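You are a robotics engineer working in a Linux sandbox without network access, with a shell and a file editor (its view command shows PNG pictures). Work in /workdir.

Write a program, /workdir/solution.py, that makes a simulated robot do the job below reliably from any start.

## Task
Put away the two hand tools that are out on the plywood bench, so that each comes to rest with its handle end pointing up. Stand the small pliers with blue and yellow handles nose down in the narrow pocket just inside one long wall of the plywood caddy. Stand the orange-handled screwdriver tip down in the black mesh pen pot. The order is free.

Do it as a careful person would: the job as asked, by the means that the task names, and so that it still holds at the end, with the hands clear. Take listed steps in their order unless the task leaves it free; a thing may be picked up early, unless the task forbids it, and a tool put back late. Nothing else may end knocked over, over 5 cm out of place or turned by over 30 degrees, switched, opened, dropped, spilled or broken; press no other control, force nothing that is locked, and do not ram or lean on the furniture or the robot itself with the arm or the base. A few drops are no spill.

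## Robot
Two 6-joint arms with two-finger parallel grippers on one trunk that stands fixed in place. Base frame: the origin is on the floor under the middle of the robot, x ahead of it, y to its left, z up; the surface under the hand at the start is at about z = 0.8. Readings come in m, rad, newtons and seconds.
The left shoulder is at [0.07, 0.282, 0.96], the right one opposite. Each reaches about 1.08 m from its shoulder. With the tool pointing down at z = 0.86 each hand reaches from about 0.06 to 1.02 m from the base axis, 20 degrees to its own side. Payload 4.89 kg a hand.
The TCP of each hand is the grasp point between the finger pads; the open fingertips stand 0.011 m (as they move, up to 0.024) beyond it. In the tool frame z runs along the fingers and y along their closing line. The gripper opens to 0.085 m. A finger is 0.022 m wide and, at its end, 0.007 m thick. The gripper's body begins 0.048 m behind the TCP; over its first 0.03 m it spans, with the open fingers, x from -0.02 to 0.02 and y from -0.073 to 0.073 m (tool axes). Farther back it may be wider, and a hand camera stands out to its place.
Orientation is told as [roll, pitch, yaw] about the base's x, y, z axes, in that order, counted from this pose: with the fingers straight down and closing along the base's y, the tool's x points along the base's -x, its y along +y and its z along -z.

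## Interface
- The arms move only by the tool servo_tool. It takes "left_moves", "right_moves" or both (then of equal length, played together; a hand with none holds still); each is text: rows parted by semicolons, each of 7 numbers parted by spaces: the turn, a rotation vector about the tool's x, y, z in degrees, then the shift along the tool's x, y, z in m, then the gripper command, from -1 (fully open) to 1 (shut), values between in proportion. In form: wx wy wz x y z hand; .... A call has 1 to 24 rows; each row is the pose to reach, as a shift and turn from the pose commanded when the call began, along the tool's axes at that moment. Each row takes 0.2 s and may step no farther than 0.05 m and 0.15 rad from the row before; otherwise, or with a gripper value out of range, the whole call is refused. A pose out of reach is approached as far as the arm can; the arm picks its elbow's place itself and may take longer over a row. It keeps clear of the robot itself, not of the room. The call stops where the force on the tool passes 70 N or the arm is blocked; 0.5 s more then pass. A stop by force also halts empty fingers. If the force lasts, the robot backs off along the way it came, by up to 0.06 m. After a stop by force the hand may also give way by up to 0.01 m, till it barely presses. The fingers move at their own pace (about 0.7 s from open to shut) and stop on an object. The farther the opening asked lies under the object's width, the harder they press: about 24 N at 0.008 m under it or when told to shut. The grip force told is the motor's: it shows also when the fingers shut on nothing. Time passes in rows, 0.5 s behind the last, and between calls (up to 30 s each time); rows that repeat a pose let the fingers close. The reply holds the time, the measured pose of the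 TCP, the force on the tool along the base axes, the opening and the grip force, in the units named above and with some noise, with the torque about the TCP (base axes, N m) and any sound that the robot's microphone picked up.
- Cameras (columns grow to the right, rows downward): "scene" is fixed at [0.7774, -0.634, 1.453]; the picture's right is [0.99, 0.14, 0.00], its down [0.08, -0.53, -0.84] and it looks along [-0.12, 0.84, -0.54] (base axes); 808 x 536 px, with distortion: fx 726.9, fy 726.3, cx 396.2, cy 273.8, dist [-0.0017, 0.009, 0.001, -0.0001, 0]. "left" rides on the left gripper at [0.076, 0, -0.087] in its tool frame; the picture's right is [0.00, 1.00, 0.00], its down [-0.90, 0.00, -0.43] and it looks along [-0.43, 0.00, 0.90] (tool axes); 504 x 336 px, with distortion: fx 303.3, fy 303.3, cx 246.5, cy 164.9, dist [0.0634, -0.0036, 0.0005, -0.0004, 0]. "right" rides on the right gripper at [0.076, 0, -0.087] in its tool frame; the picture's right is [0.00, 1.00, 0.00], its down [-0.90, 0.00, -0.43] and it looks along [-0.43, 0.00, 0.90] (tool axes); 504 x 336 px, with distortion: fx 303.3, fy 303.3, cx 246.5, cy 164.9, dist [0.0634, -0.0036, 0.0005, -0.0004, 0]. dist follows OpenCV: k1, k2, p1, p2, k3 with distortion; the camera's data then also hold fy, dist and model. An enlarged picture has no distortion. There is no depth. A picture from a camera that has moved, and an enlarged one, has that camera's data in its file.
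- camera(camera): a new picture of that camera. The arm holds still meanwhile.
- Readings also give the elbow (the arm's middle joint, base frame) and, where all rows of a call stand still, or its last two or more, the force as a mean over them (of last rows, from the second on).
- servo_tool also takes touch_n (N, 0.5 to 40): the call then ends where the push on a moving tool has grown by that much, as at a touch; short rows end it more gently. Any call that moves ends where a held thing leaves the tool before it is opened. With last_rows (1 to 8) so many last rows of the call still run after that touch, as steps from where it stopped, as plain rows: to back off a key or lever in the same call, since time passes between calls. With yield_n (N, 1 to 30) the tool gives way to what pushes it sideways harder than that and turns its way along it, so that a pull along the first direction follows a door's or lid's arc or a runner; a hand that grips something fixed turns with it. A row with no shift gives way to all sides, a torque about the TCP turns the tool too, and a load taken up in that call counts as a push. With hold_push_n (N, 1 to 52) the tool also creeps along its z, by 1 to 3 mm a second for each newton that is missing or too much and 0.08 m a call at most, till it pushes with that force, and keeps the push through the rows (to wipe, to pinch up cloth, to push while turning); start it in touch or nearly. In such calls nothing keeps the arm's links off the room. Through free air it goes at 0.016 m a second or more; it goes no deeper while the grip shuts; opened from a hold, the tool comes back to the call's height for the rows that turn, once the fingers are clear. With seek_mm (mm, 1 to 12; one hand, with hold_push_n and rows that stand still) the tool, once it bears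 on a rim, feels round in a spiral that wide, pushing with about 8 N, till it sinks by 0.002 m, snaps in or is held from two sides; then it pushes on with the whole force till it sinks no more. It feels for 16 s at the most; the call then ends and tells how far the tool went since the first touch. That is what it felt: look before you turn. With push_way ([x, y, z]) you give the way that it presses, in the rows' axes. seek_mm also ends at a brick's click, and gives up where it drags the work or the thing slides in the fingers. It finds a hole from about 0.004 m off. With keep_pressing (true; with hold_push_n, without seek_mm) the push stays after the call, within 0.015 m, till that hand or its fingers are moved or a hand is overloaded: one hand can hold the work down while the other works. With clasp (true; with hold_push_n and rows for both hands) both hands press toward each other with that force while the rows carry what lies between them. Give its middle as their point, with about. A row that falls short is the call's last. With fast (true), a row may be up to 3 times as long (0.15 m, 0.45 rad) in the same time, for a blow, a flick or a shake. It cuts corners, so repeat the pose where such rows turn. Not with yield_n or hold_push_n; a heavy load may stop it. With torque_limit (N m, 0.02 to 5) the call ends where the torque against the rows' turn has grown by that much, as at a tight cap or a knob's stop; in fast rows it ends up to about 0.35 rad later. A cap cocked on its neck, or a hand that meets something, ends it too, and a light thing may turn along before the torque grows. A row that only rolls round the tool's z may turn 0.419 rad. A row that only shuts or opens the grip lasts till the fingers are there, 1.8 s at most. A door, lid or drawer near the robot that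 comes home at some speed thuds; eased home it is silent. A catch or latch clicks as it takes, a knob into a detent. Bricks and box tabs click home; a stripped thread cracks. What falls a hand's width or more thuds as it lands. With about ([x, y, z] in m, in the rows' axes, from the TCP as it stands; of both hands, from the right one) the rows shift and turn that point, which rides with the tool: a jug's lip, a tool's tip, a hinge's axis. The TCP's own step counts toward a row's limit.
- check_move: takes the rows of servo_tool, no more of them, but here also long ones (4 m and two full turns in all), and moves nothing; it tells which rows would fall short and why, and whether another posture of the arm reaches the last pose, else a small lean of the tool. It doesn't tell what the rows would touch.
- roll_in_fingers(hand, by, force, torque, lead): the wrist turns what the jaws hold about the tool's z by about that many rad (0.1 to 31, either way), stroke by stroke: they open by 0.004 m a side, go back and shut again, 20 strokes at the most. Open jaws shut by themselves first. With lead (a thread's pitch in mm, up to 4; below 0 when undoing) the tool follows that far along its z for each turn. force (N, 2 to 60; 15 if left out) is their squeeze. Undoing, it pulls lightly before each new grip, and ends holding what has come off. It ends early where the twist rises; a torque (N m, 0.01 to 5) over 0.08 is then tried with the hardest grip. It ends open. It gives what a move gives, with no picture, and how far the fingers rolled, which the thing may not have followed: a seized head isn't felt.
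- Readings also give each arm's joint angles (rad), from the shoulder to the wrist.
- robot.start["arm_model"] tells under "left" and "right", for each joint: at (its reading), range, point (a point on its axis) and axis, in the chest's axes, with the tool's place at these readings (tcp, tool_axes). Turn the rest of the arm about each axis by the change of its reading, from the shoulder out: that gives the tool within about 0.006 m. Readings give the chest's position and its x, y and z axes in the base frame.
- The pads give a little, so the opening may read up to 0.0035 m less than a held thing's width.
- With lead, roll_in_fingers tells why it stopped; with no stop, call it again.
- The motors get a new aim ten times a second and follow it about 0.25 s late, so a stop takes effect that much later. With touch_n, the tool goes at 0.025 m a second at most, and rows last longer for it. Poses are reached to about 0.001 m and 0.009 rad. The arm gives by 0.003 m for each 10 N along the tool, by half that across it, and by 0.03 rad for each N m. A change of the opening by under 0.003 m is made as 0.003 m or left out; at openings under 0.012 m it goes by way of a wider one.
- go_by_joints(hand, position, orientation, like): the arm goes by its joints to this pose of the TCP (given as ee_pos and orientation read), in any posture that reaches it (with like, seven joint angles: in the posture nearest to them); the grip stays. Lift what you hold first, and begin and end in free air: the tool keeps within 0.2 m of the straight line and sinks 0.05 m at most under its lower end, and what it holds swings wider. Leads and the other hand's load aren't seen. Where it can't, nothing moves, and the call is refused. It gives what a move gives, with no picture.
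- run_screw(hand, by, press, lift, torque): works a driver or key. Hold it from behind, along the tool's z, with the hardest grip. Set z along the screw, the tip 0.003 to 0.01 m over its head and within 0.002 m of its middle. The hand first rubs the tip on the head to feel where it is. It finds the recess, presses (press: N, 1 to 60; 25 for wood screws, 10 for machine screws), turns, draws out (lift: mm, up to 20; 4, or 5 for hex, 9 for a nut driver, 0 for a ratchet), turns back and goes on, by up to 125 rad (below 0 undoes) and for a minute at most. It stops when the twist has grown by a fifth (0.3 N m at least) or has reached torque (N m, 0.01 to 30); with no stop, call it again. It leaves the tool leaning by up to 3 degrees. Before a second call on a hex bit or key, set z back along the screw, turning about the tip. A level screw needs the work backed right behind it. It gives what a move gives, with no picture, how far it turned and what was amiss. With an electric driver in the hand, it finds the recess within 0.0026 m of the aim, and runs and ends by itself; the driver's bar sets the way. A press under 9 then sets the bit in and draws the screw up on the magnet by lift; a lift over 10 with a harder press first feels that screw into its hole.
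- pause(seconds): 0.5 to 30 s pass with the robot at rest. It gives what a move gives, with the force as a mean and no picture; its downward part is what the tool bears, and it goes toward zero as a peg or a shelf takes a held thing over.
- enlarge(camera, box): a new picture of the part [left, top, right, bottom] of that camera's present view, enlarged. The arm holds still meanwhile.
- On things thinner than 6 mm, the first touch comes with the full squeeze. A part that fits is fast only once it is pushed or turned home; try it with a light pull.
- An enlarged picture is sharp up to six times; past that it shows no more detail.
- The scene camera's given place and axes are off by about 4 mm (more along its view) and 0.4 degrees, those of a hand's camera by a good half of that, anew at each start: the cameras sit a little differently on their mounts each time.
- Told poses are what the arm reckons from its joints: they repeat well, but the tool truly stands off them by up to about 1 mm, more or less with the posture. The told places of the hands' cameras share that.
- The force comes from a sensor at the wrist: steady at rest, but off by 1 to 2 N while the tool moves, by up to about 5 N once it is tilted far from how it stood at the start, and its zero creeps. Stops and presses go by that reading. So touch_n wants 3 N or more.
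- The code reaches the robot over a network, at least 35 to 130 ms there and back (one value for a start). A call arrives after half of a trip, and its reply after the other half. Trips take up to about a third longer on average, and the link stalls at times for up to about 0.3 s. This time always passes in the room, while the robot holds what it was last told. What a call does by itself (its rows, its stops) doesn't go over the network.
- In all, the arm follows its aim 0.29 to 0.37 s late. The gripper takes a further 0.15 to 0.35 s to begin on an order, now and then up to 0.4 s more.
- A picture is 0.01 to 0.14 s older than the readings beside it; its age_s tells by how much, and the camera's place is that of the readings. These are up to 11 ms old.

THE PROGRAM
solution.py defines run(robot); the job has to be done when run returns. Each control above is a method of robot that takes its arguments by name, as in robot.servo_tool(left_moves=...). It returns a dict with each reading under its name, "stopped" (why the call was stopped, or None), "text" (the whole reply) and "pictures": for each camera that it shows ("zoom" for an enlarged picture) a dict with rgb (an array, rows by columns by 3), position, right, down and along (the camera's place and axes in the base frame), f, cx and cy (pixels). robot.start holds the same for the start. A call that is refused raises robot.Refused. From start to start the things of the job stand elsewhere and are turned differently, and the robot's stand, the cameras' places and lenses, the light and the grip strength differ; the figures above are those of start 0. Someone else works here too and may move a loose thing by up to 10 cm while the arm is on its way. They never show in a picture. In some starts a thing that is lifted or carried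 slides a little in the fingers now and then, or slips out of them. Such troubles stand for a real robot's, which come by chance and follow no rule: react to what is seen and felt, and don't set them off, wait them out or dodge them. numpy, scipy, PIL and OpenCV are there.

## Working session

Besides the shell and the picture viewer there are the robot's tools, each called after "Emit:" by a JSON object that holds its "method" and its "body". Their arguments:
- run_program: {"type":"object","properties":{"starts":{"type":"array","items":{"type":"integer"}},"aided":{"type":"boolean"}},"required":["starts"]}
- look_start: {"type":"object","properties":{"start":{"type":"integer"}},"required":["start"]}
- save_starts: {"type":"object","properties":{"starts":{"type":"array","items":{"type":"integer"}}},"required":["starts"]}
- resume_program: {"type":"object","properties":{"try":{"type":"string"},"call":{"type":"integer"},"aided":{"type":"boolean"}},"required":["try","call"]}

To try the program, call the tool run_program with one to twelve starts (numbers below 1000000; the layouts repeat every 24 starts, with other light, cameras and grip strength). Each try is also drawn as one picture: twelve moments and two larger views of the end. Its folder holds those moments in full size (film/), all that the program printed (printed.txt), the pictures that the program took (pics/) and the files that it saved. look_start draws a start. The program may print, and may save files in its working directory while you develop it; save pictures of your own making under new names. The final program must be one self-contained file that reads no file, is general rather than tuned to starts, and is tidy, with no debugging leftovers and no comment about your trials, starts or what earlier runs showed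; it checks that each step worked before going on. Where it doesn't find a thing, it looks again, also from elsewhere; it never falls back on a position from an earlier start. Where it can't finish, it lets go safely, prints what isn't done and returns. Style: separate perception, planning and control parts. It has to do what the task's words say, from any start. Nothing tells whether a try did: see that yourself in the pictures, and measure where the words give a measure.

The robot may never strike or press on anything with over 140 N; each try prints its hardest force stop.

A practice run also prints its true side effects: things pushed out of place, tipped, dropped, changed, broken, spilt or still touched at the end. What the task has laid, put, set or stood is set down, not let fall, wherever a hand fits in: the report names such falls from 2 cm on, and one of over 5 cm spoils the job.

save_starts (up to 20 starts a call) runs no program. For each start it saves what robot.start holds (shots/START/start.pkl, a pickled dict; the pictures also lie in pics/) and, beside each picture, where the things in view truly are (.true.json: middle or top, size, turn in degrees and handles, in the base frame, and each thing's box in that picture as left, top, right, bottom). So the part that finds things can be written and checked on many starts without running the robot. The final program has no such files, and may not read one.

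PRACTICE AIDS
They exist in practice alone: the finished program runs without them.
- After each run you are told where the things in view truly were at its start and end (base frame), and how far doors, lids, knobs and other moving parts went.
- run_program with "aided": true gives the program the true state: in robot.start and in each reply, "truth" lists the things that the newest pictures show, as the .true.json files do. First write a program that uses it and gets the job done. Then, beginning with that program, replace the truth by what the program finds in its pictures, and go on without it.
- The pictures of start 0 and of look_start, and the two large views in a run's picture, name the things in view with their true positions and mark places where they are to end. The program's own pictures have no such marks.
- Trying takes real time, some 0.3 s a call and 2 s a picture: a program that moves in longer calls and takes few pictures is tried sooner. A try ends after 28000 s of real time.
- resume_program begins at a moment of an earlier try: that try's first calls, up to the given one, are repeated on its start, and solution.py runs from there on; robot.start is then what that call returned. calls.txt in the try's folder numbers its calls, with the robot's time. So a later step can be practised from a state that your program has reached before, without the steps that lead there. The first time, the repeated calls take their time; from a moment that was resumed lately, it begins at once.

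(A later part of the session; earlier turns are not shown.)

View /workdir/runs/025_start116/film.png

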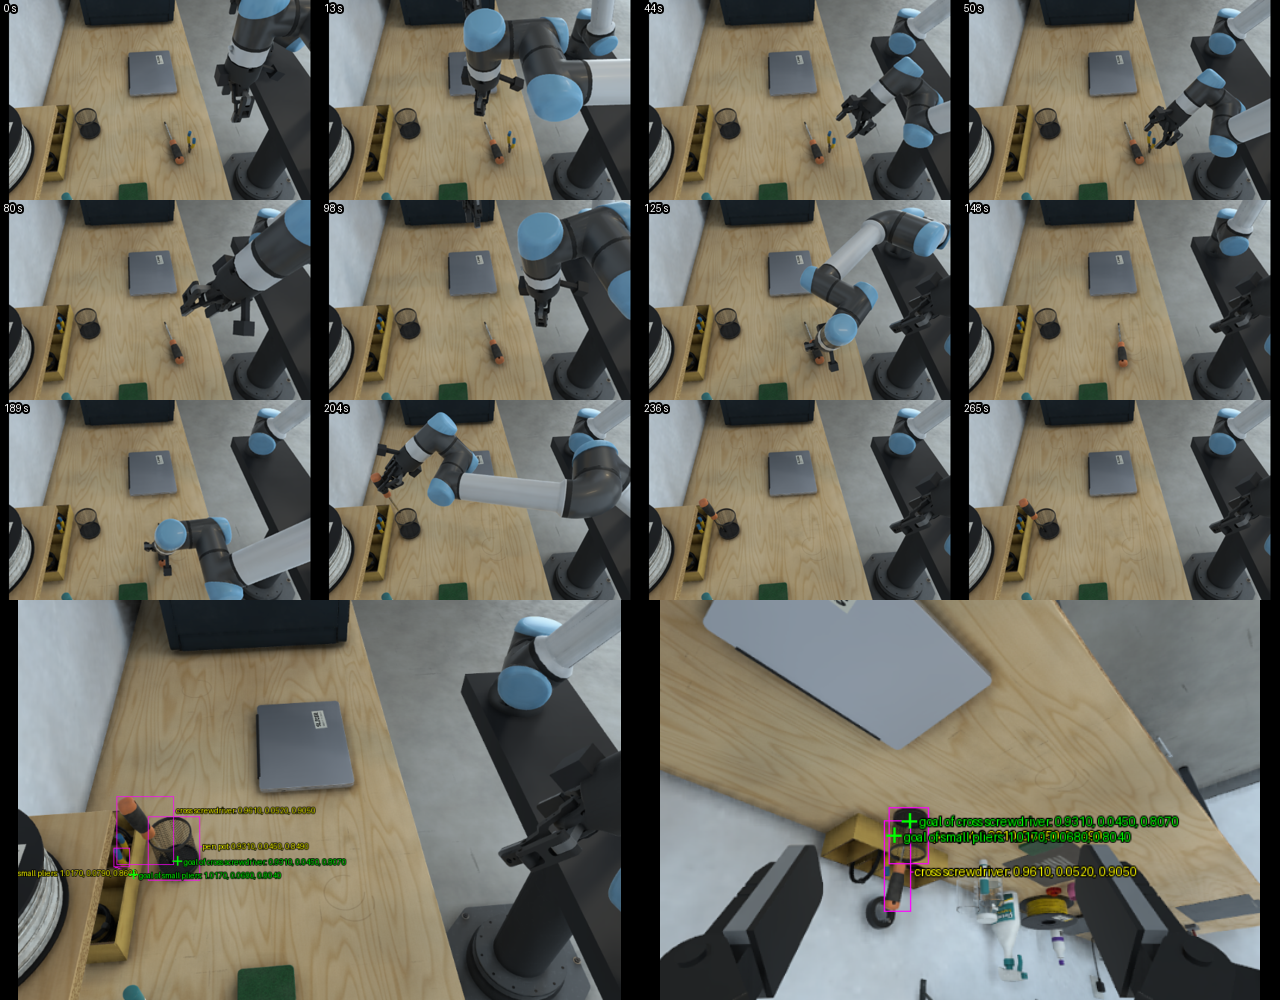

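View /workdir/runs/025_start109/film.png

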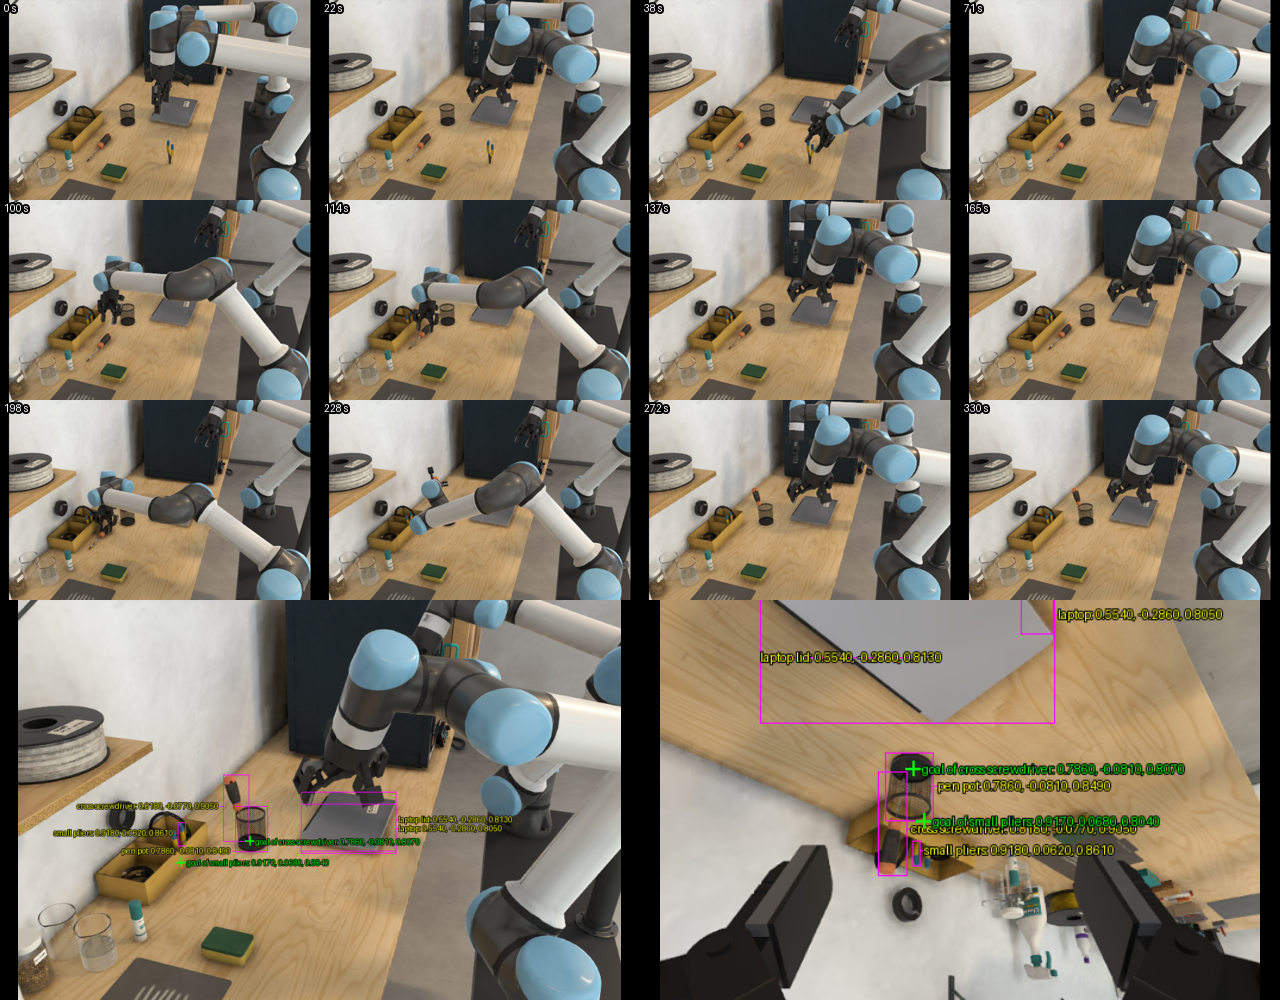

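Emit:
{"method": "run_program", "body": {"starts": [119,120,121,122,123,124,125,126,127,128,129,130]}}

```text
start 119: the program ran to its end; ended at 171 s after 86 calls; force stops 0; side effects: none; picture: runs/026_start119/film.png
truly, at the start (base frame, m): small pliers middle [0.514, 0.044, 0.856], turned 28.0 degrees; front pocket of the caddy top [0.967, 0.018, 0.804], turned -90.0 degrees; cross screwdriver middle [0.708, 0.128, 0.815], turned 3.0 degrees; pen pot middle [0.746, -0.019, 0.849], turned 52.0 degrees; pliers handle middle [0.494, 0.033, 0.872], turned to 0.0 degrees (shut 0.0, open 28.0); sponge middle [0.71, 0.28, 0.816]; laptop lid middle [0.604, -0.336, 0.813], turned to -0.0 degrees (shut 0.0, open 125.0); laptop middle [0.604, -0.336, 0.805], turned -90.0 degrees; full white filament spool middle [0.97, 0.37, 1.273], turned -90.0 degrees; used print sheet middle [0.768, 0.475, 0.801], turned -90.0 degrees; glue stick middle [0.91, 0.3, 0.848], turned -90.0 degrees
truly, at the end (base frame, m): small pliers middle [0.967, 0.01, 0.861], turned -90.0 degrees; front pocket of the caddy top [0.967, 0.016, 0.804], turned -90.0 degrees; cross screwdriver middle [0.768, 0.01, 0.905], turned -126.0 degrees; pen pot middle [0.749, -0.015, 0.849], turned 49.0 degrees; laptop lid middle [0.604, -0.336, 0.813], turned to -0.0 degrees (shut 0.0, open 125.0); laptop middle [0.604, -0.336, 0.805], turned -90.0 degrees
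truly, parts that move: pliers handle turns from 0 (shut) to 28 (open) degrees: 0 at the start, 0 to 0 on the way, 0 at the end; laptop lid turns from 0 (shut) to 125 (open) degrees: -0 at the start, -0 to -0 on the way, -0 at the end
Done: the pliers in the caddy.
Done: the screwdriver in the pen pot.

start 120: the program ran to its end; ended at 280 s after 136 calls; force stops 0; side effects: none; picture: runs/026_start120/film.png
truly, at the start (base frame, m): small pliers middle [0.79, 0.05, 0.856], turned -95.0 degrees; front pocket of the caddy top [0.967, 0.068, 0.804], turned -90.0 degrees; cross screwdriver middle [0.616, 0.2, 0.815], turned -178.0 degrees; pen pot middle [0.866, -0.002, 0.849], turned -77.0 degrees; laptop lid middle [0.604, -0.287, 0.813], turned to -0.0 degrees (shut 0.0, open 125.0); laptop middle [0.604, -0.287, 0.805], turned -90.0 degrees
truly, at the end (base frame, m): small pliers middle [0.968, 0.062, 0.861], turned -90.0 degrees; cross screwdriver middle [0.892, -0.03, 0.905], turned 129.0 degrees; pen pot middle [0.871, -0.007, 0.849], turned -77.0 degrees; laptop lid middle [0.604, -0.287, 0.813], turned to -0.0 degrees (shut 0.0, open 125.0); laptop middle [0.604, -0.287, 0.805], turned -90.0 degrees
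truly, parts that move: laptop lid turns from 0 (shut) to 125 (open) degrees: -0 at the start, -0 to -0 on the way, -0 at the end; pliers handle turns from 0 (shut) to 28 (open) degrees: 0 at the start, 0 to 0 on the way, 0 at the end
the screwdriver is not where it was seen before
Done: the pliers in the caddy.
Done: the screwdriver in the pen pot.

start 121: the program ran to its end; ended at 177 s after 86 calls; force stops 0; side effects: none; picture: runs/026_start121/film.png
truly, at the start (base frame, m): small pliers middle [0.853, -0.092, 0.856], turned -11.0 degrees; front pocket of the caddy top [1.017, 0.068, 0.804], turned -90.0 degrees; cross screwdriver middle [0.904, 0.272, 0.815], turned -93.0 degrees; pen pot middle [0.752, -0.015, 0.849], turned 33.0 degrees; laptop lid middle [0.654, -0.287, 0.813], turned to -0.0 degrees (shut 0.0, open 125.0); laptop middle [0.654, -0.287, 0.805], turned -90.0 degrees; pliers handle middle [0.831, -0.088, 0.872], turned to 0.0 degrees (shut 0.0, open 28.0)
truly, at the end (base frame, m): small pliers middle [1.017, 0.079, 0.859], turned 90.0 degrees; front pocket of the caddy top [1.017, 0.068, 0.804], turned -90.0 degrees; cross screwdriver middle [0.79, -0.009, 0.906], turned -169.0 degrees; pen pot middle [0.759, -0.014, 0.849], turned 36.0 degrees
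truly, parts that move: laptop lid turns from 0 (shut) to 125 (open) degrees: -0 at the start, -0 to -0 on the way, -0 at the end; pliers handle turns from 0 (shut) to 28 (open) degrees: 0 at the start, 0 to 0 on the way, 0 at the end
Done: the pliers in the caddy.
Done: the screwdriver in the pen pot.

start 122: the program ran to its end; ended at 268 s after 142 calls; force stops 0; side effects: none; picture: runs/026_start122/film.png
truly, at the start (base frame, m): small pliers middle [0.689, -0.119, 0.856], turned 101.0 degrees; front pocket of the caddy top [0.917, 0.018, 0.804], turned -90.0 degrees; cross screwdriver middle [0.745, 0.036, 0.815], turned 63.0 degrees; pen pot middle [0.791, -0.134, 0.849], turned 97.0 degrees; pliers handle middle [0.694, -0.141, 0.872], turned to 0.0 degrees (shut 0.0, open 28.0); laptop lid middle [0.554, -0.337, 0.813], turned to -0.0 degrees (shut 0.0, open 125.0); laptop middle [0.554, -0.337, 0.805], turned -90.0 degrees; sponge middle [0.66, 0.28, 0.816]; glue stick middle [0.86, 0.3, 0.848], turned -90.0 degrees
truly, at the end (base frame, m): small pliers middle [0.918, 0.027, 0.858], turned 85.0 degrees; front pocket of the caddy top [0.917, 0.018, 0.804], turned -90.0 degrees; cross screwdriver middle [0.813, -0.172, 0.903], turned 118.0 degrees; pen pot middle [0.792, -0.139, 0.849], turned 99.0 degrees; laptop lid middle [0.554, -0.337, 0.813], turned to -0.0 degrees (shut 0.0, open 125.0); laptop middle [0.554, -0.337, 0.805], turned -90.0 degrees
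truly, parts that move: pliers handle turns from 0 (shut) to 28 (open) degrees: 0 at the start, 0 to 0 on the way, 0 at the end; laptop lid turns from 0 (shut) to 125 (open) degrees: -0 at the start, -0 to -0 on the way, -0 at the end
the left hand's move ended early: stopped in row 7 (left hand): the held thing left the tool; the commanded pose is now the measured one
the left hand's move ended early: stopped in row 4 (left hand): the held thing left the tool; the commanded pose is now the measured one
Done: the pliers in the caddy.
Done: the screwdriver in the pen pot.

start 123: the program ran to its end; ended at 206 s after 104 calls; force stops 0; side effects: none; picture: runs/026_start123/film.png
truly, at the start (base frame, m): small pliers middle [0.52, -0.036, 0.856], turned 57.0 degrees; front pocket of the caddy top [0.917, 0.068, 0.804], turned -90.0 degrees; cross screwdriver middle [0.779, 0.221, 0.815], turned -10.0 degrees; pen pot middle [0.607, 0.049, 0.849], turned -157.0 degrees; pliers handle middle [0.508, -0.055, 0.872], turned to 0.0 degrees (shut 0.0, open 28.0); laptop lid middle [0.554, -0.287, 0.813], turned to -0.0 degrees (shut 0.0, open 125.0); laptop middle [0.554, -0.287, 0.805], turned -90.0 degrees; sponge middle [0.66, 0.33, 0.816]
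truly, at the end (base frame, m): small pliers middle [0.918, 0.079, 0.859], turned 89.0 degrees; front pocket of the caddy top [0.917, 0.068, 0.804], turned -90.0 degrees; cross screwdriver middle [0.572, 0.07, 0.905], turned -25.0 degrees; pen pot middle [0.599, 0.055, 0.849], turned -151.0 degrees; laptop lid middle [0.554, -0.287, 0.813], turned to -0.0 degrees (shut 0.0, open 125.0); laptop middle [0.554, -0.287, 0.805], turned -90.0 degrees
truly, parts that move: pliers handle turns from 0 (shut) to 28 (open) degrees: 0 at the start, 0 to 0 on the way, 0 at the end; laptop lid turns from 0 (shut) to 125 (open) degrees: -0 at the start, -0 to -0 on the way, -0 at the end
the screwdriver is not where it was seen before
Done: the pliers in the caddy.
Done: the screwdriver in the pen pot.

start 124: the program ran to its end; ended at 655 s after 344 calls; force stops 0; side effects: none; picture: runs/026_start124/film.png
truly, at the start (base frame, m): small pliers middle [0.457, 0.075, 0.856], turned 153.0 degrees; front pocket of the caddy top [0.917, 0.018, 0.804], turned -90.0 degrees; cross screwdriver middle [0.823, 0.035, 0.815], turned 81.0 degrees; pen pot middle [0.728, -0.112, 0.849], turned 100.0 degrees; pliers handle middle [0.477, 0.065, 0.872], turned to 0.0 degrees (shut 0.0, open 28.0); sponge middle [0.66, 0.28, 0.816]; laptop lid middle [0.554, -0.336, 0.813], turned to -0.0 degrees (shut 0.0, open 125.0); laptop middle [0.554, -0.336, 0.805], turned -90.0 degrees
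truly, at the end (base frame, m): small pliers middle [0.915, 0.012, 0.861], turned -90.0 degrees; front pocket of the caddy top [0.917, 0.018, 0.804], turned -90.0 degrees; cross screwdriver middle [0.749, -0.15, 0.903], turned 120.0 degrees; pen pot middle [0.731, -0.116, 0.849], turned 97.0 degrees; laptop lid middle [0.554, -0.336, 0.813], turned to -0.0 degrees (shut 0.0, open 125.0); laptop middle [0.554, -0.336, 0.805], turned -90.0 degrees
truly, parts that move: pliers handle turns from 0 (shut) to 28 (open) degrees: 0 at the start, 0 to 0 on the way, 0 at the end; laptop lid turns from 0 (shut) to 125 (open) degrees: -0 at the start, -0 to -0 on the way, -0 at the end
the right hand's move ended early: stopped in row 8 (right hand): the held thing left the tool; the commanded pose is now the measured one
the left hand's move ended early: stopped in row 5 (left hand): the held thing left the tool; the commanded pose is now the measured one
the pliers is not where it was seen before
the left hand's move ended early: stopped in row 6 (left hand): the held thing left the tool; the commanded pose is now the measured one
the left hand's move ended early: stopped in row 6 (left hand): the held thing left the tool; the commanded pose is now the measured one
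the right hand's move ended early: stopped in row 6 (right hand): the held thing left the tool; the commanded pose is now the measured one
the left hand's move ended early: stopped in row 6 (left hand): the held thing left the tool; the commanded pose is now the measured one
the left hand's move ended early: stopped in row 6 (left hand): the held thing left the tool; the commanded pose is now the measured one
Done: the pliers in the caddy.
Done: the screwdriver in the pen pot.

start 125: the program ran to its end; ended at 241 s after 125 calls; force stops 0; side effects: none; picture: runs/026_start125/film.png
truly, at the start (base frame, m): small pliers middle [0.679, -0.187, 0.856], turned -57.0 degrees; front pocket of the caddy top [1.017, -0.032, 0.804], turned -90.0 degrees; cross screwdriver middle [0.826, -0.01, 0.815], turned 145.0 degrees; pen pot middle [0.914, -0.151, 0.849], turned -73.0 degrees; laptop lid middle [0.654, -0.387, 0.813], turned to -0.0 degrees (shut 0.0, open 125.0); laptop middle [0.654, -0.387, 0.805], turned -90.0 degrees; pliers handle middle [0.667, -0.168, 0.872], turned to 0.0 degrees (shut 0.0, open 28.0); sponge middle [0.76, 0.23, 0.816]
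truly, at the end (base frame, m): small pliers middle [1.019, -0.038, 0.861], turned -90.0 degrees; front pocket of the caddy top [1.017, -0.032, 0.804], turned -90.0 degrees; cross screwdriver middle [0.872, -0.154, 0.905], turned 171.0 degrees; pen pot middle [0.841, -0.147, 0.849], turned -71.0 degrees
truly, parts that move: laptop lid turns from 0 (shut) to 125 (open) degrees: -0 at the start, -0 to -0 on the way, -0 at the end; pliers handle turns from 0 (shut) to 28 (open) degrees: 0 at the start, 0 to 0 on the way, 0 at the end
Done: the pliers in the caddy.
Done: the screwdriver in the pen pot.

start 126: the program ran to its end; ended at 165 s after 86 calls; force stops 0; side effects: none; picture: runs/026_start126/film.png
truly, at the start (base frame, m): small pliers middle [0.774, -0.062, 0.856], turned 134.0 degrees; front pocket of the caddy top [0.917, 0.018, 0.804], turned -90.0 degrees; cross screwdriver middle [0.564, 0.064, 0.815], turned 12.0 degrees; pen pot middle [0.825, 0.045, 0.849], turned 73.0 degrees; laptop lid middle [0.554, -0.337, 0.813], turned to -0.0 degrees (shut 0.0, open 125.0); laptop middle [0.554, -0.337, 0.805], turned -90.0 degrees; pliers handle middle [0.79, -0.078, 0.872], turned to 0.0 degrees (shut 0.0, open 28.0); sponge middle [0.66, 0.28, 0.816]; full white filament spool middle [0.92, 0.37, 1.273], turned -90.0 degrees
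truly, at the end (base frame, m): small pliers middle [0.918, 0.029, 0.859], turned 90.0 degrees; front pocket of the caddy top [0.917, 0.018, 0.804], turned -90.0 degrees; cross screwdriver middle [0.85, 0.015, 0.905], turned 137.0 degrees; pen pot middle [0.83, 0.04, 0.849], turned 69.0 degrees; laptop lid middle [0.554, -0.337, 0.813], turned to -0.0 degrees (shut 0.0, open 125.0); laptop middle [0.554, -0.337, 0.805], turned -90.0 degrees
truly, parts that move: laptop lid turns from 0 (shut) to 125 (open) degrees: -0 at the start, -0 to -0 on the way, -0 at the end; pliers handle turns from 0 (shut) to 28 (open) degrees: 0 at the start, 0 to 0 on the way, 0 at the end
Done: the pliers in the caddy.
Done: the screwdriver in the pen pot.

start 127: the program ran to its end; ended at 200 s after 102 calls; force stops 0; side effects: none; picture: runs/026_start127/film.png
truly, at the start (base frame, m): small pliers middle [0.645, -0.101, 0.856], turned -138.0 degrees; front pocket of the caddy top [0.967, -0.032, 0.804], turned -90.0 degrees; cross screwdriver middle [0.648, -0.038, 0.815], turned 3.0 degrees; pen pot middle [0.81, -0.201, 0.849], turned -109.0 degrees; pliers handle middle [0.662, -0.086, 0.872], turned to 0.0 degrees (shut 0.0, open 28.0); laptop lid middle [0.604, -0.386, 0.813], turned to -0.0 degrees (shut 0.0, open 125.0); laptop middle [0.604, -0.386, 0.805], turned -90.0 degrees
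truly, at the end (base frame, m): small pliers middle [0.967, -0.038, 0.861], turned -89.0 degrees; front pocket of the caddy top [0.967, -0.032, 0.804], turned -90.0 degrees; cross screwdriver middle [0.833, -0.237, 0.906], turned 115.0 degrees; pen pot middle [0.817, -0.211, 0.849], turned -113.0 degrees; laptop lid middle [0.604, -0.386, 0.813], turned to -0.0 degrees (shut 0.0, open 125.0); laptop middle [0.604, -0.386, 0.805], turned -90.0 degrees
truly, parts that move: pliers handle turns from 0 (shut) to 28 (open) degrees: 0 at the start, 0 to 0 on the way, 0 at the end; laptop lid turns from 0 (shut) to 125 (open) degrees: -0 at the start, -0 to -0 on the way, -0 at the end
the screwdriver is not where it was seen before
Done: the pliers in the caddy.
Done: the screwdriver in the pen pot.

start 128: the program ran to its end; ended at 263 s after 140 calls; force stops 0; side effects: none; picture: runs/026_start128/film.png
truly, at the start (base frame, m): small pliers middle [0.549, 0.009, 0.856], turned -65.0 degrees; front pocket of the caddy top [0.917, 0.018, 0.804], turned -90.0 degrees; cross screwdriver middle [0.538, 0.201, 0.815], turned 7.0 degrees; pen pot middle [0.835, -0.085, 0.849], turned 173.0 degrees; pliers handle middle [0.539, 0.029, 0.872], turned to 0.0 degrees (shut 0.0, open 28.0); laptop lid middle [0.554, -0.337, 0.813], turned to -0.0 degrees (shut 0.0, open 125.0); sponge middle [0.66, 0.28, 0.816]; laptop middle [0.554, -0.337, 0.805], turned -90.0 degrees; full white filament spool middle [0.92, 0.37, 1.273], turned -90.0 degrees
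truly, at the end (base frame, m): small pliers middle [0.917, 0.012, 0.861], turned -90.0 degrees; front pocket of the caddy top [0.917, 0.018, 0.804], turned -90.0 degrees; cross screwdriver middle [0.858, -0.057, 0.905], turned -131.0 degrees; pen pot middle [0.838, -0.081, 0.849], turned 171.0 degrees; laptop lid middle [0.554, -0.337, 0.813], turned to -0.0 degrees (shut 0.0, open 125.0); laptop middle [0.554, -0.337, 0.805], turned -90.0 degrees
truly, parts that move: pliers handle turns from 0 (shut) to 28 (open) degrees: 0 at the start, 0 to 0 on the way, 0 at the end; laptop lid turns from 0 (shut) to 125 (open) degrees: -0 at the start, -0 to -0 on the way, -0 at the end
the left hand's move ended early: stopped in row 9 (left hand): the held thing left the tool; the commanded pose is now the measured one
the left hand's move ended early: stopped in row 5 (left hand): the held thing left the tool; the commanded pose is now the measured one
Done: the pliers in the caddy.
Done: the screwdriver in the pen pot.

start 129: the program ran to its end; ended at 212 s after 102 calls; force stops 0; side effects: none; picture: runs/026_start129/film.png
truly, at the start (base frame, m): small pliers middle [0.561, 0.011, 0.856], turned -100.0 degrees; front pocket of the caddy top [0.917, 0.018, 0.804], turned -90.0 degrees; cross screwdriver middle [0.782, 0.087, 0.815], turned -78.0 degrees; pen pot middle [0.528, -0.072, 0.849], turned -169.0 degrees; pliers handle middle [0.565, 0.033, 0.872], turned to 0.0 degrees (shut 0.0, open 28.0); sponge middle [0.66, 0.28, 0.816]; laptop lid middle [0.554, -0.336, 0.813], turned to -0.0 degrees (shut 0.0, open 125.0); laptop middle [0.554, -0.336, 0.805], turned -90.0 degrees
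truly, at the end (base frame, m): small pliers middle [0.919, 0.012, 0.861], turned -90.0 degrees; front pocket of the caddy top [0.917, 0.018, 0.804], turned -90.0 degrees; cross screwdriver middle [0.563, -0.071, 0.905], turned 176.0 degrees; pen pot middle [0.533, -0.072, 0.849], turned -169.0 degrees; laptop lid middle [0.554, -0.336, 0.813], turned to -0.0 degrees (shut 0.0, open 125.0); laptop middle [0.554, -0.336, 0.805], turned -90.0 degrees
truly, parts that move: pliers handle turns from 0 (shut) to 28 (open) degrees: 0 at the start, 0 to 0 on the way, 0 at the end; laptop lid turns from 0 (shut) to 125 (open) degrees: -0 at the start, -0 to -0 on the way, -0 at the end
Done: the pliers in the caddy.
Done: the screwdriver in the pen pot.

start 130: the program ran to its end; ended at 257 s after 125 calls; force stops 0; side effects: none; picture: runs/026_start130/film.png
truly, at the start (base frame, m): small pliers middle [0.693, -0.024, 0.856], turned -168.0 degrees; front pocket of the caddy top [0.967, 0.018, 0.804], turned -90.0 degrees; cross screwdriver middle [0.712, 0.118, 0.815], turned 28.0 degrees; pen pot middle [0.698, -0.11, 0.849], turned 5.0 degrees; laptop lid middle [0.604, -0.337, 0.813], turned to -0.0 degrees (shut 0.0, open 125.0); laptop middle [0.604, -0.337, 0.805], turned -90.0 degrees; pliers handle middle [0.715, -0.019, 0.872], turned to 0.0 degrees (shut 0.0, open 28.0); sponge middle [0.71, 0.28, 0.816]
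truly, at the end (base frame, m): small pliers middle [0.968, 0.012, 0.861], turned -90.0 degrees; front pocket of the caddy top [0.967, 0.018, 0.804], turned -90.0 degrees; cross screwdriver middle [0.74, -0.11, 0.905], turned 162.0 degrees; pen pot middle [0.706, -0.113, 0.849], turned -1.0 degrees; laptop lid middle [0.604, -0.337, 0.813], turned to -0.0 degrees (shut 0.0, open 125.0); laptop middle [0.604, -0.337, 0.805], turned -90.0 degrees
truly, parts that move: laptop lid turns from 0 (shut) to 125 (open) degrees: -0 at the start, -0 to -0 on the way, -0 at the end; pliers handle turns from 0 (shut) to 28 (open) degrees: 0 at the start, 0 to 0 on the way, 0 at the end
Done: the pliers in the caddy.
Done: the screwdriver in the pen pot.
```

```bash
cd /workdir && cmp solution.py dev/final_v5.py && echo same && for d in runs/025_* runs/026_*; do echo "$d slips=$(grep -c 'held thing left' $d/printed.txt) notdone=$(grep -c 'NOT done' $d/printed.txt) ran=$(grep -c 'ran into' $d/printed.txt) done=$(grep -c '^Done' $d/printed.txt)"; done; ls runs/026_start125 runs/026_start125/film; grep -nE "open\(|pickle|truth|imwrite|\.save\(|start[ _]?[0-9]+" solution.py
```

```text
same
runs/025_start107 slips=0 notdone=0 ran=0 done=2
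runs/025_start108 slips=0 notdone=0 ran=0 done=2
runs/025_start109 slips=0 notdone=0 ran=0 done=2
runs/025_start110 slips=0 notdone=0 ran=0 done=2
runs/025_start111 slips=0 notdone=0 ran=0 done=2
runs/025_start112 slips=0 notdone=0 ran=0 done=2
runs/025_start113 slips=0 notdone=0 ran=0 done=2
runs/025_start114 slips=0 notdone=0 ran=0 done=2
runs/025_start115 slips=0 notdone=0 ran=0 done=2
runs/025_start116 slips=1 notdone=0 ran=0 done=2
runs/025_start117 slips=0 notdone=0 ran=0 done=2
runs/025_start118 slips=0 notdone=0 ran=0 done=2
runs/026_start119 slips=0 notdone=0 ran=0 done=2
runs/026_start120 slips=0 notdone=0 ran=0 done=2
runs/026_start121 slips=0 notdone=0 ran=0 done=2
runs/026_start122 slips=2 notdone=0 ran=0 done=2
runs/026_start123 slips=0 notdone=0 ran=0 done=2
runs/026_start124 slips=7 notdone=0 ran=0 done=2
runs/026_start125 slips=0 notdone=0 ran=0 done=2
runs/026_start126 slips=0 notdone=0 ran=0 done=2
runs/026_start127 slips=0 notdone=0 ran=0 done=2
runs/026_start128 slips=2 notdone=0 ran=0 done=2
runs/026_start129 slips=0 notdone=0 ran=0 done=2
runs/026_start130 slips=0 notdone=0 ran=0 done=2
runs/026_start125:
calls.txt
film
film.png
pics
printed.txt
solution.py

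runs/026_start125/film:
00_0s.png
01_23s.png
02_36s.png
03_55s.png
04_73s.png
05_100s.png
06_108s.png
07_126s.png
08_147s.png
09_185s.png
10_208s.png
11_241s.png
```

View /workdir/runs/026_start125/film.png

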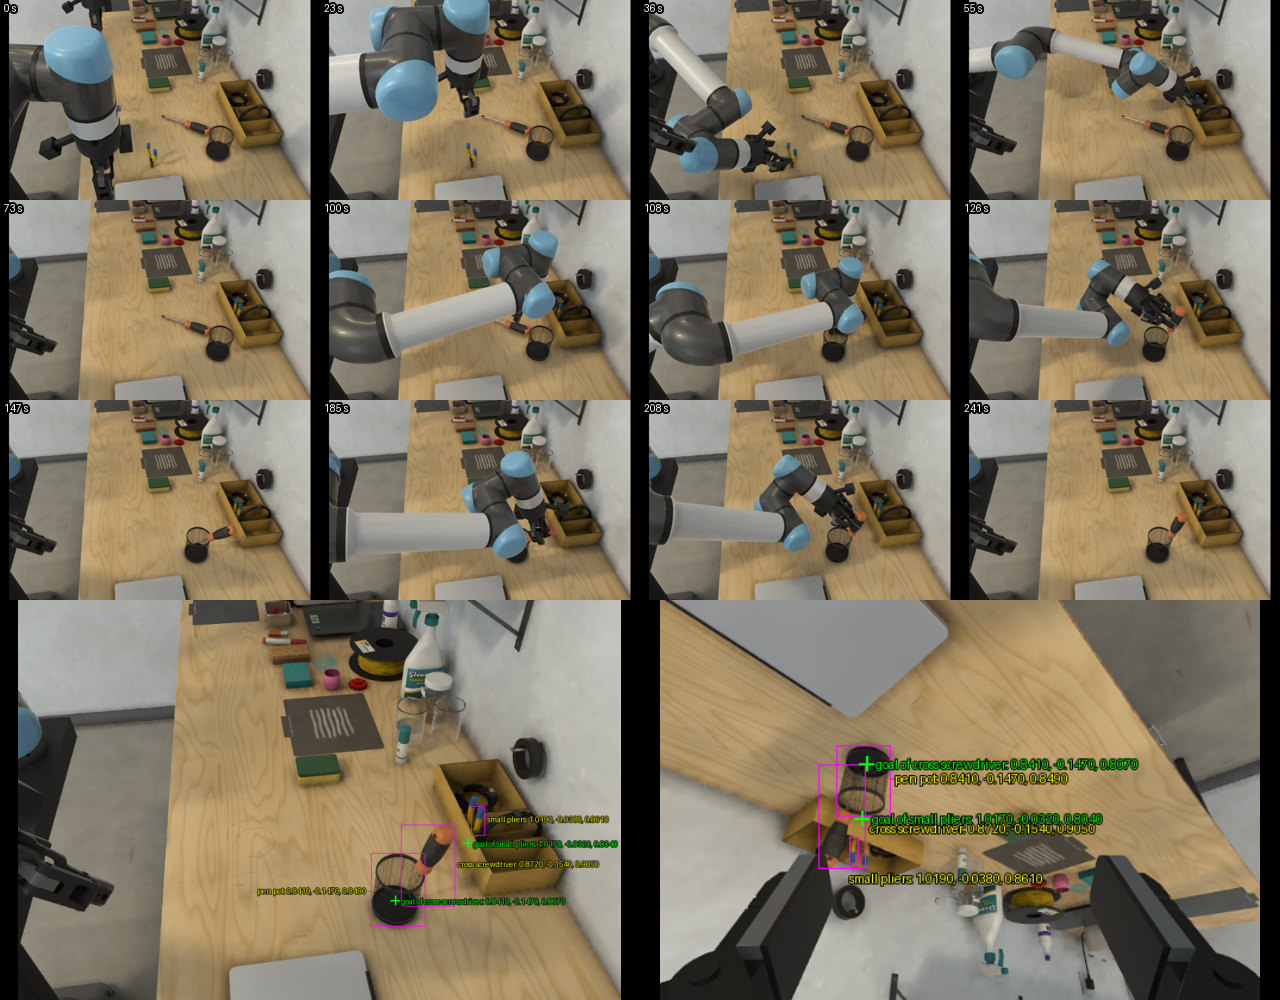

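View /workdir/runs/026_start124/film.png

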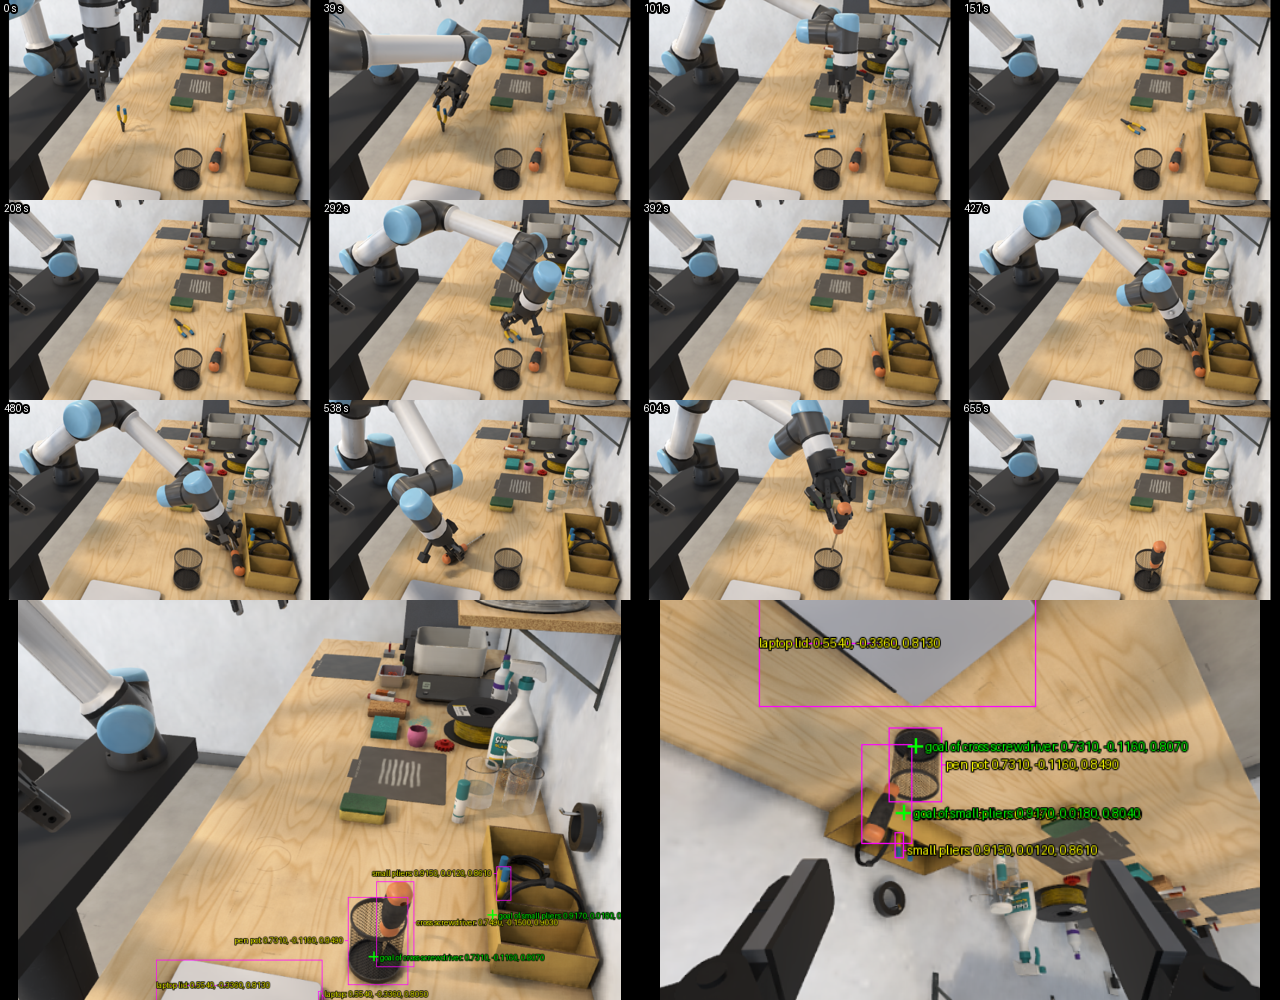

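View /workdir/runs/026_start122/film.png

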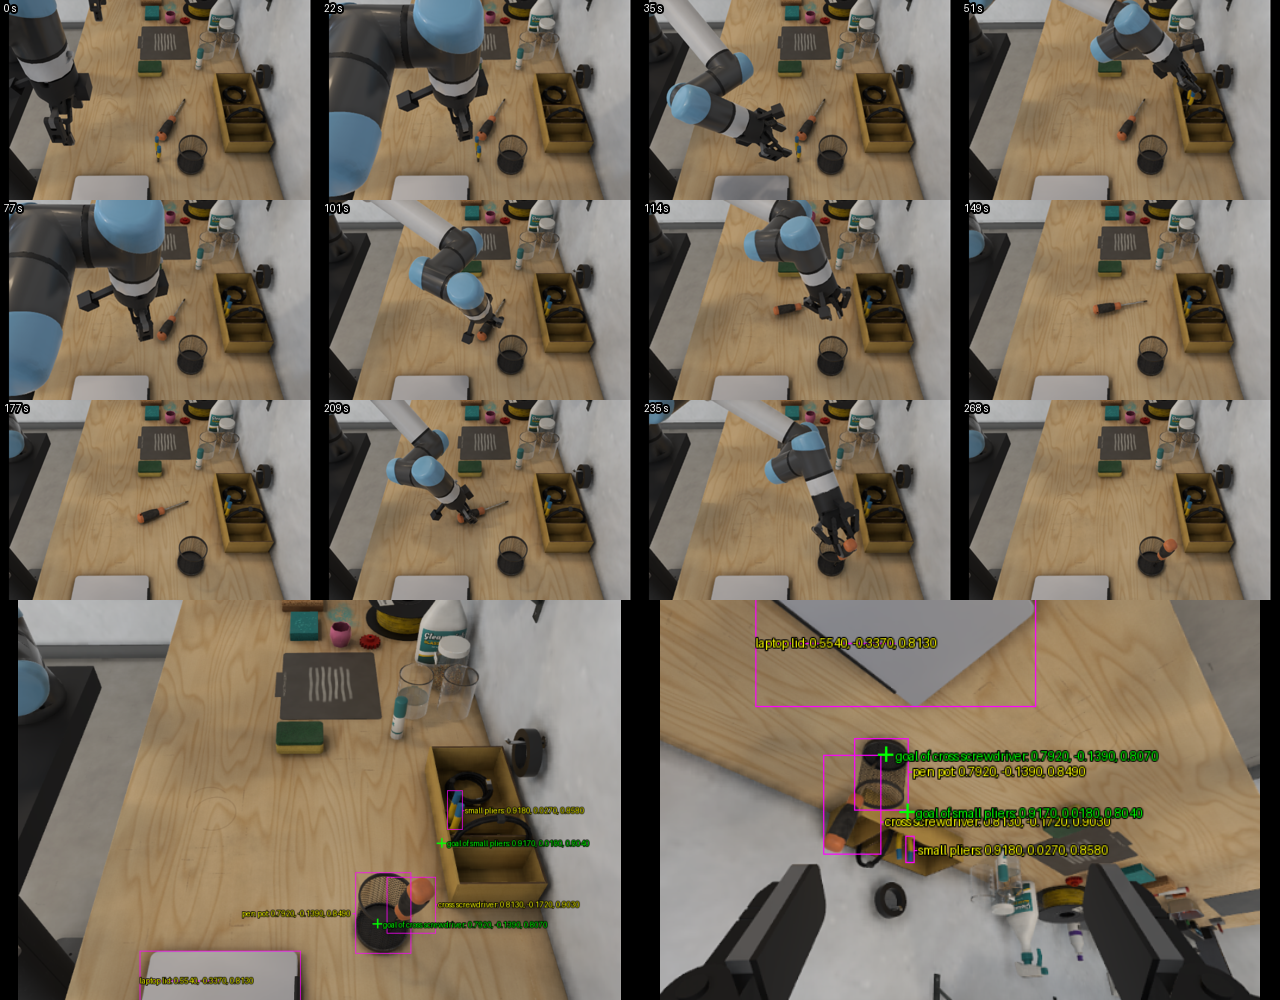

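```bash
cd /workdir && cat runs/026_start125/printed.txt; cut -c1-230 runs/026_start125/calls.txt | sed -n 50,127p; ls runs/026_start125/pics | grep png | tr '\n' ' '
```

```text
Done: the pliers in the caddy.
Done: the screwdriver in the pen pot.
50 101.5 s servo_tool
51 101.5 s camera
52 101.6 s camera
53 101.7 s camera
54 103.5 s servo_tool
55 107.3 s servo_tool
56 107.4 s camera
57 107.5 s camera
58 107.5 s camera
59 109.3 s servo_tool
60 111.2 s servo_tool
61 111.2 s camera
62 115.2 s servo_tool
63 115.3 s camera
64 115.3 s camera
65 115.4 s camera
66 119.8 s servo_tool
67 119.9 s camera
68 120.0 s camera
69 120.0 s camera
70 126.4 s servo_tool
71 131.8 s servo_tool
72 133.7 s servo_tool
73 135.2 s pause
74 136.5 s servo_tool
75 138.7 s servo_tool
76 144.2 s servo_tool
77 145.4 s servo_tool
78 146.9 s servo_tool
79 146.9 s camera
80 147.0 s camera
81 147.0 s camera
82 150.2 s servo_tool
83 153.2 s servo_tool
84 153.3 s camera
85 153.4 s camera
86 162.4 s servo_tool
87 165.5 s servo_tool
88 174.2 s servo_tool
89 179.2 s servo_tool
90 179.2 s camera
91 179.3 s camera
92 179.4 s camera
93 181.3 s servo_tool
94 185.1 s servo_tool
95 185.1 s camera
96 185.2 s camera
97 185.3 s camera
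98 187.7 s servo_tool
99 189.5 s servo_tool
100 189.6 s camera
101 192.1 s servo_tool
102 192.2 s camera
103 192.3 s camera
104 192.3 s camera
105 196.8 s servo_tool
106 196.9 s camera
107 196.9 s camera
108 197.0 s camera
109 203.0 s servo_tool
110 208.4 s servo_tool
111 210.1 s servo_tool
112 211.7 s pause
113 212.9 s servo_tool
114 215.0 s servo_tool
115 220.3 s servo_tool
116 221.7 s servo_tool
117 221.8 s camera
118 221.8 s camera
119 221.9 s camera
120 225.0 s servo_tool
121 228.1 s servo_tool
122 228.2 s camera
123 228.2 s camera
124 237.8 s servo_tool
125 240.9 s servo_tool
000_left.png 000_right.png 000_scene.png 004_left.png 005_right.png 006_scene.png 010_left.png 011_right.png 020_left.png 021_right.png 022_scene.png 026_left.png 027_right.png 028_scene.png 031_left.png 034_left.png 036_left.png 039_left.png 049_left.png 050_right.png 051_scene.png 055_left.png 056_right.png 065_right.png 066_left.png 067_scene.png 071_right.png 072_left.png 073_scene.png 076_right.png 079_right.png 080_left.png 081_scene.png 083_right.png 084_left.png 085_scene.png 098_left.png 099_right.png 100_scene.png 103_left.png 104_right.png 111_right.png 112_left.png 113_scene.png 116_right.png 117_left.png 118_scene.png 121_right.png 123_right.png 124_left.png 125_scene.png 127_right.png 128_left.png 129_scene.png 140_left.png 141_right.png 142_scene.png 145_left.png 146_right.png 
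```

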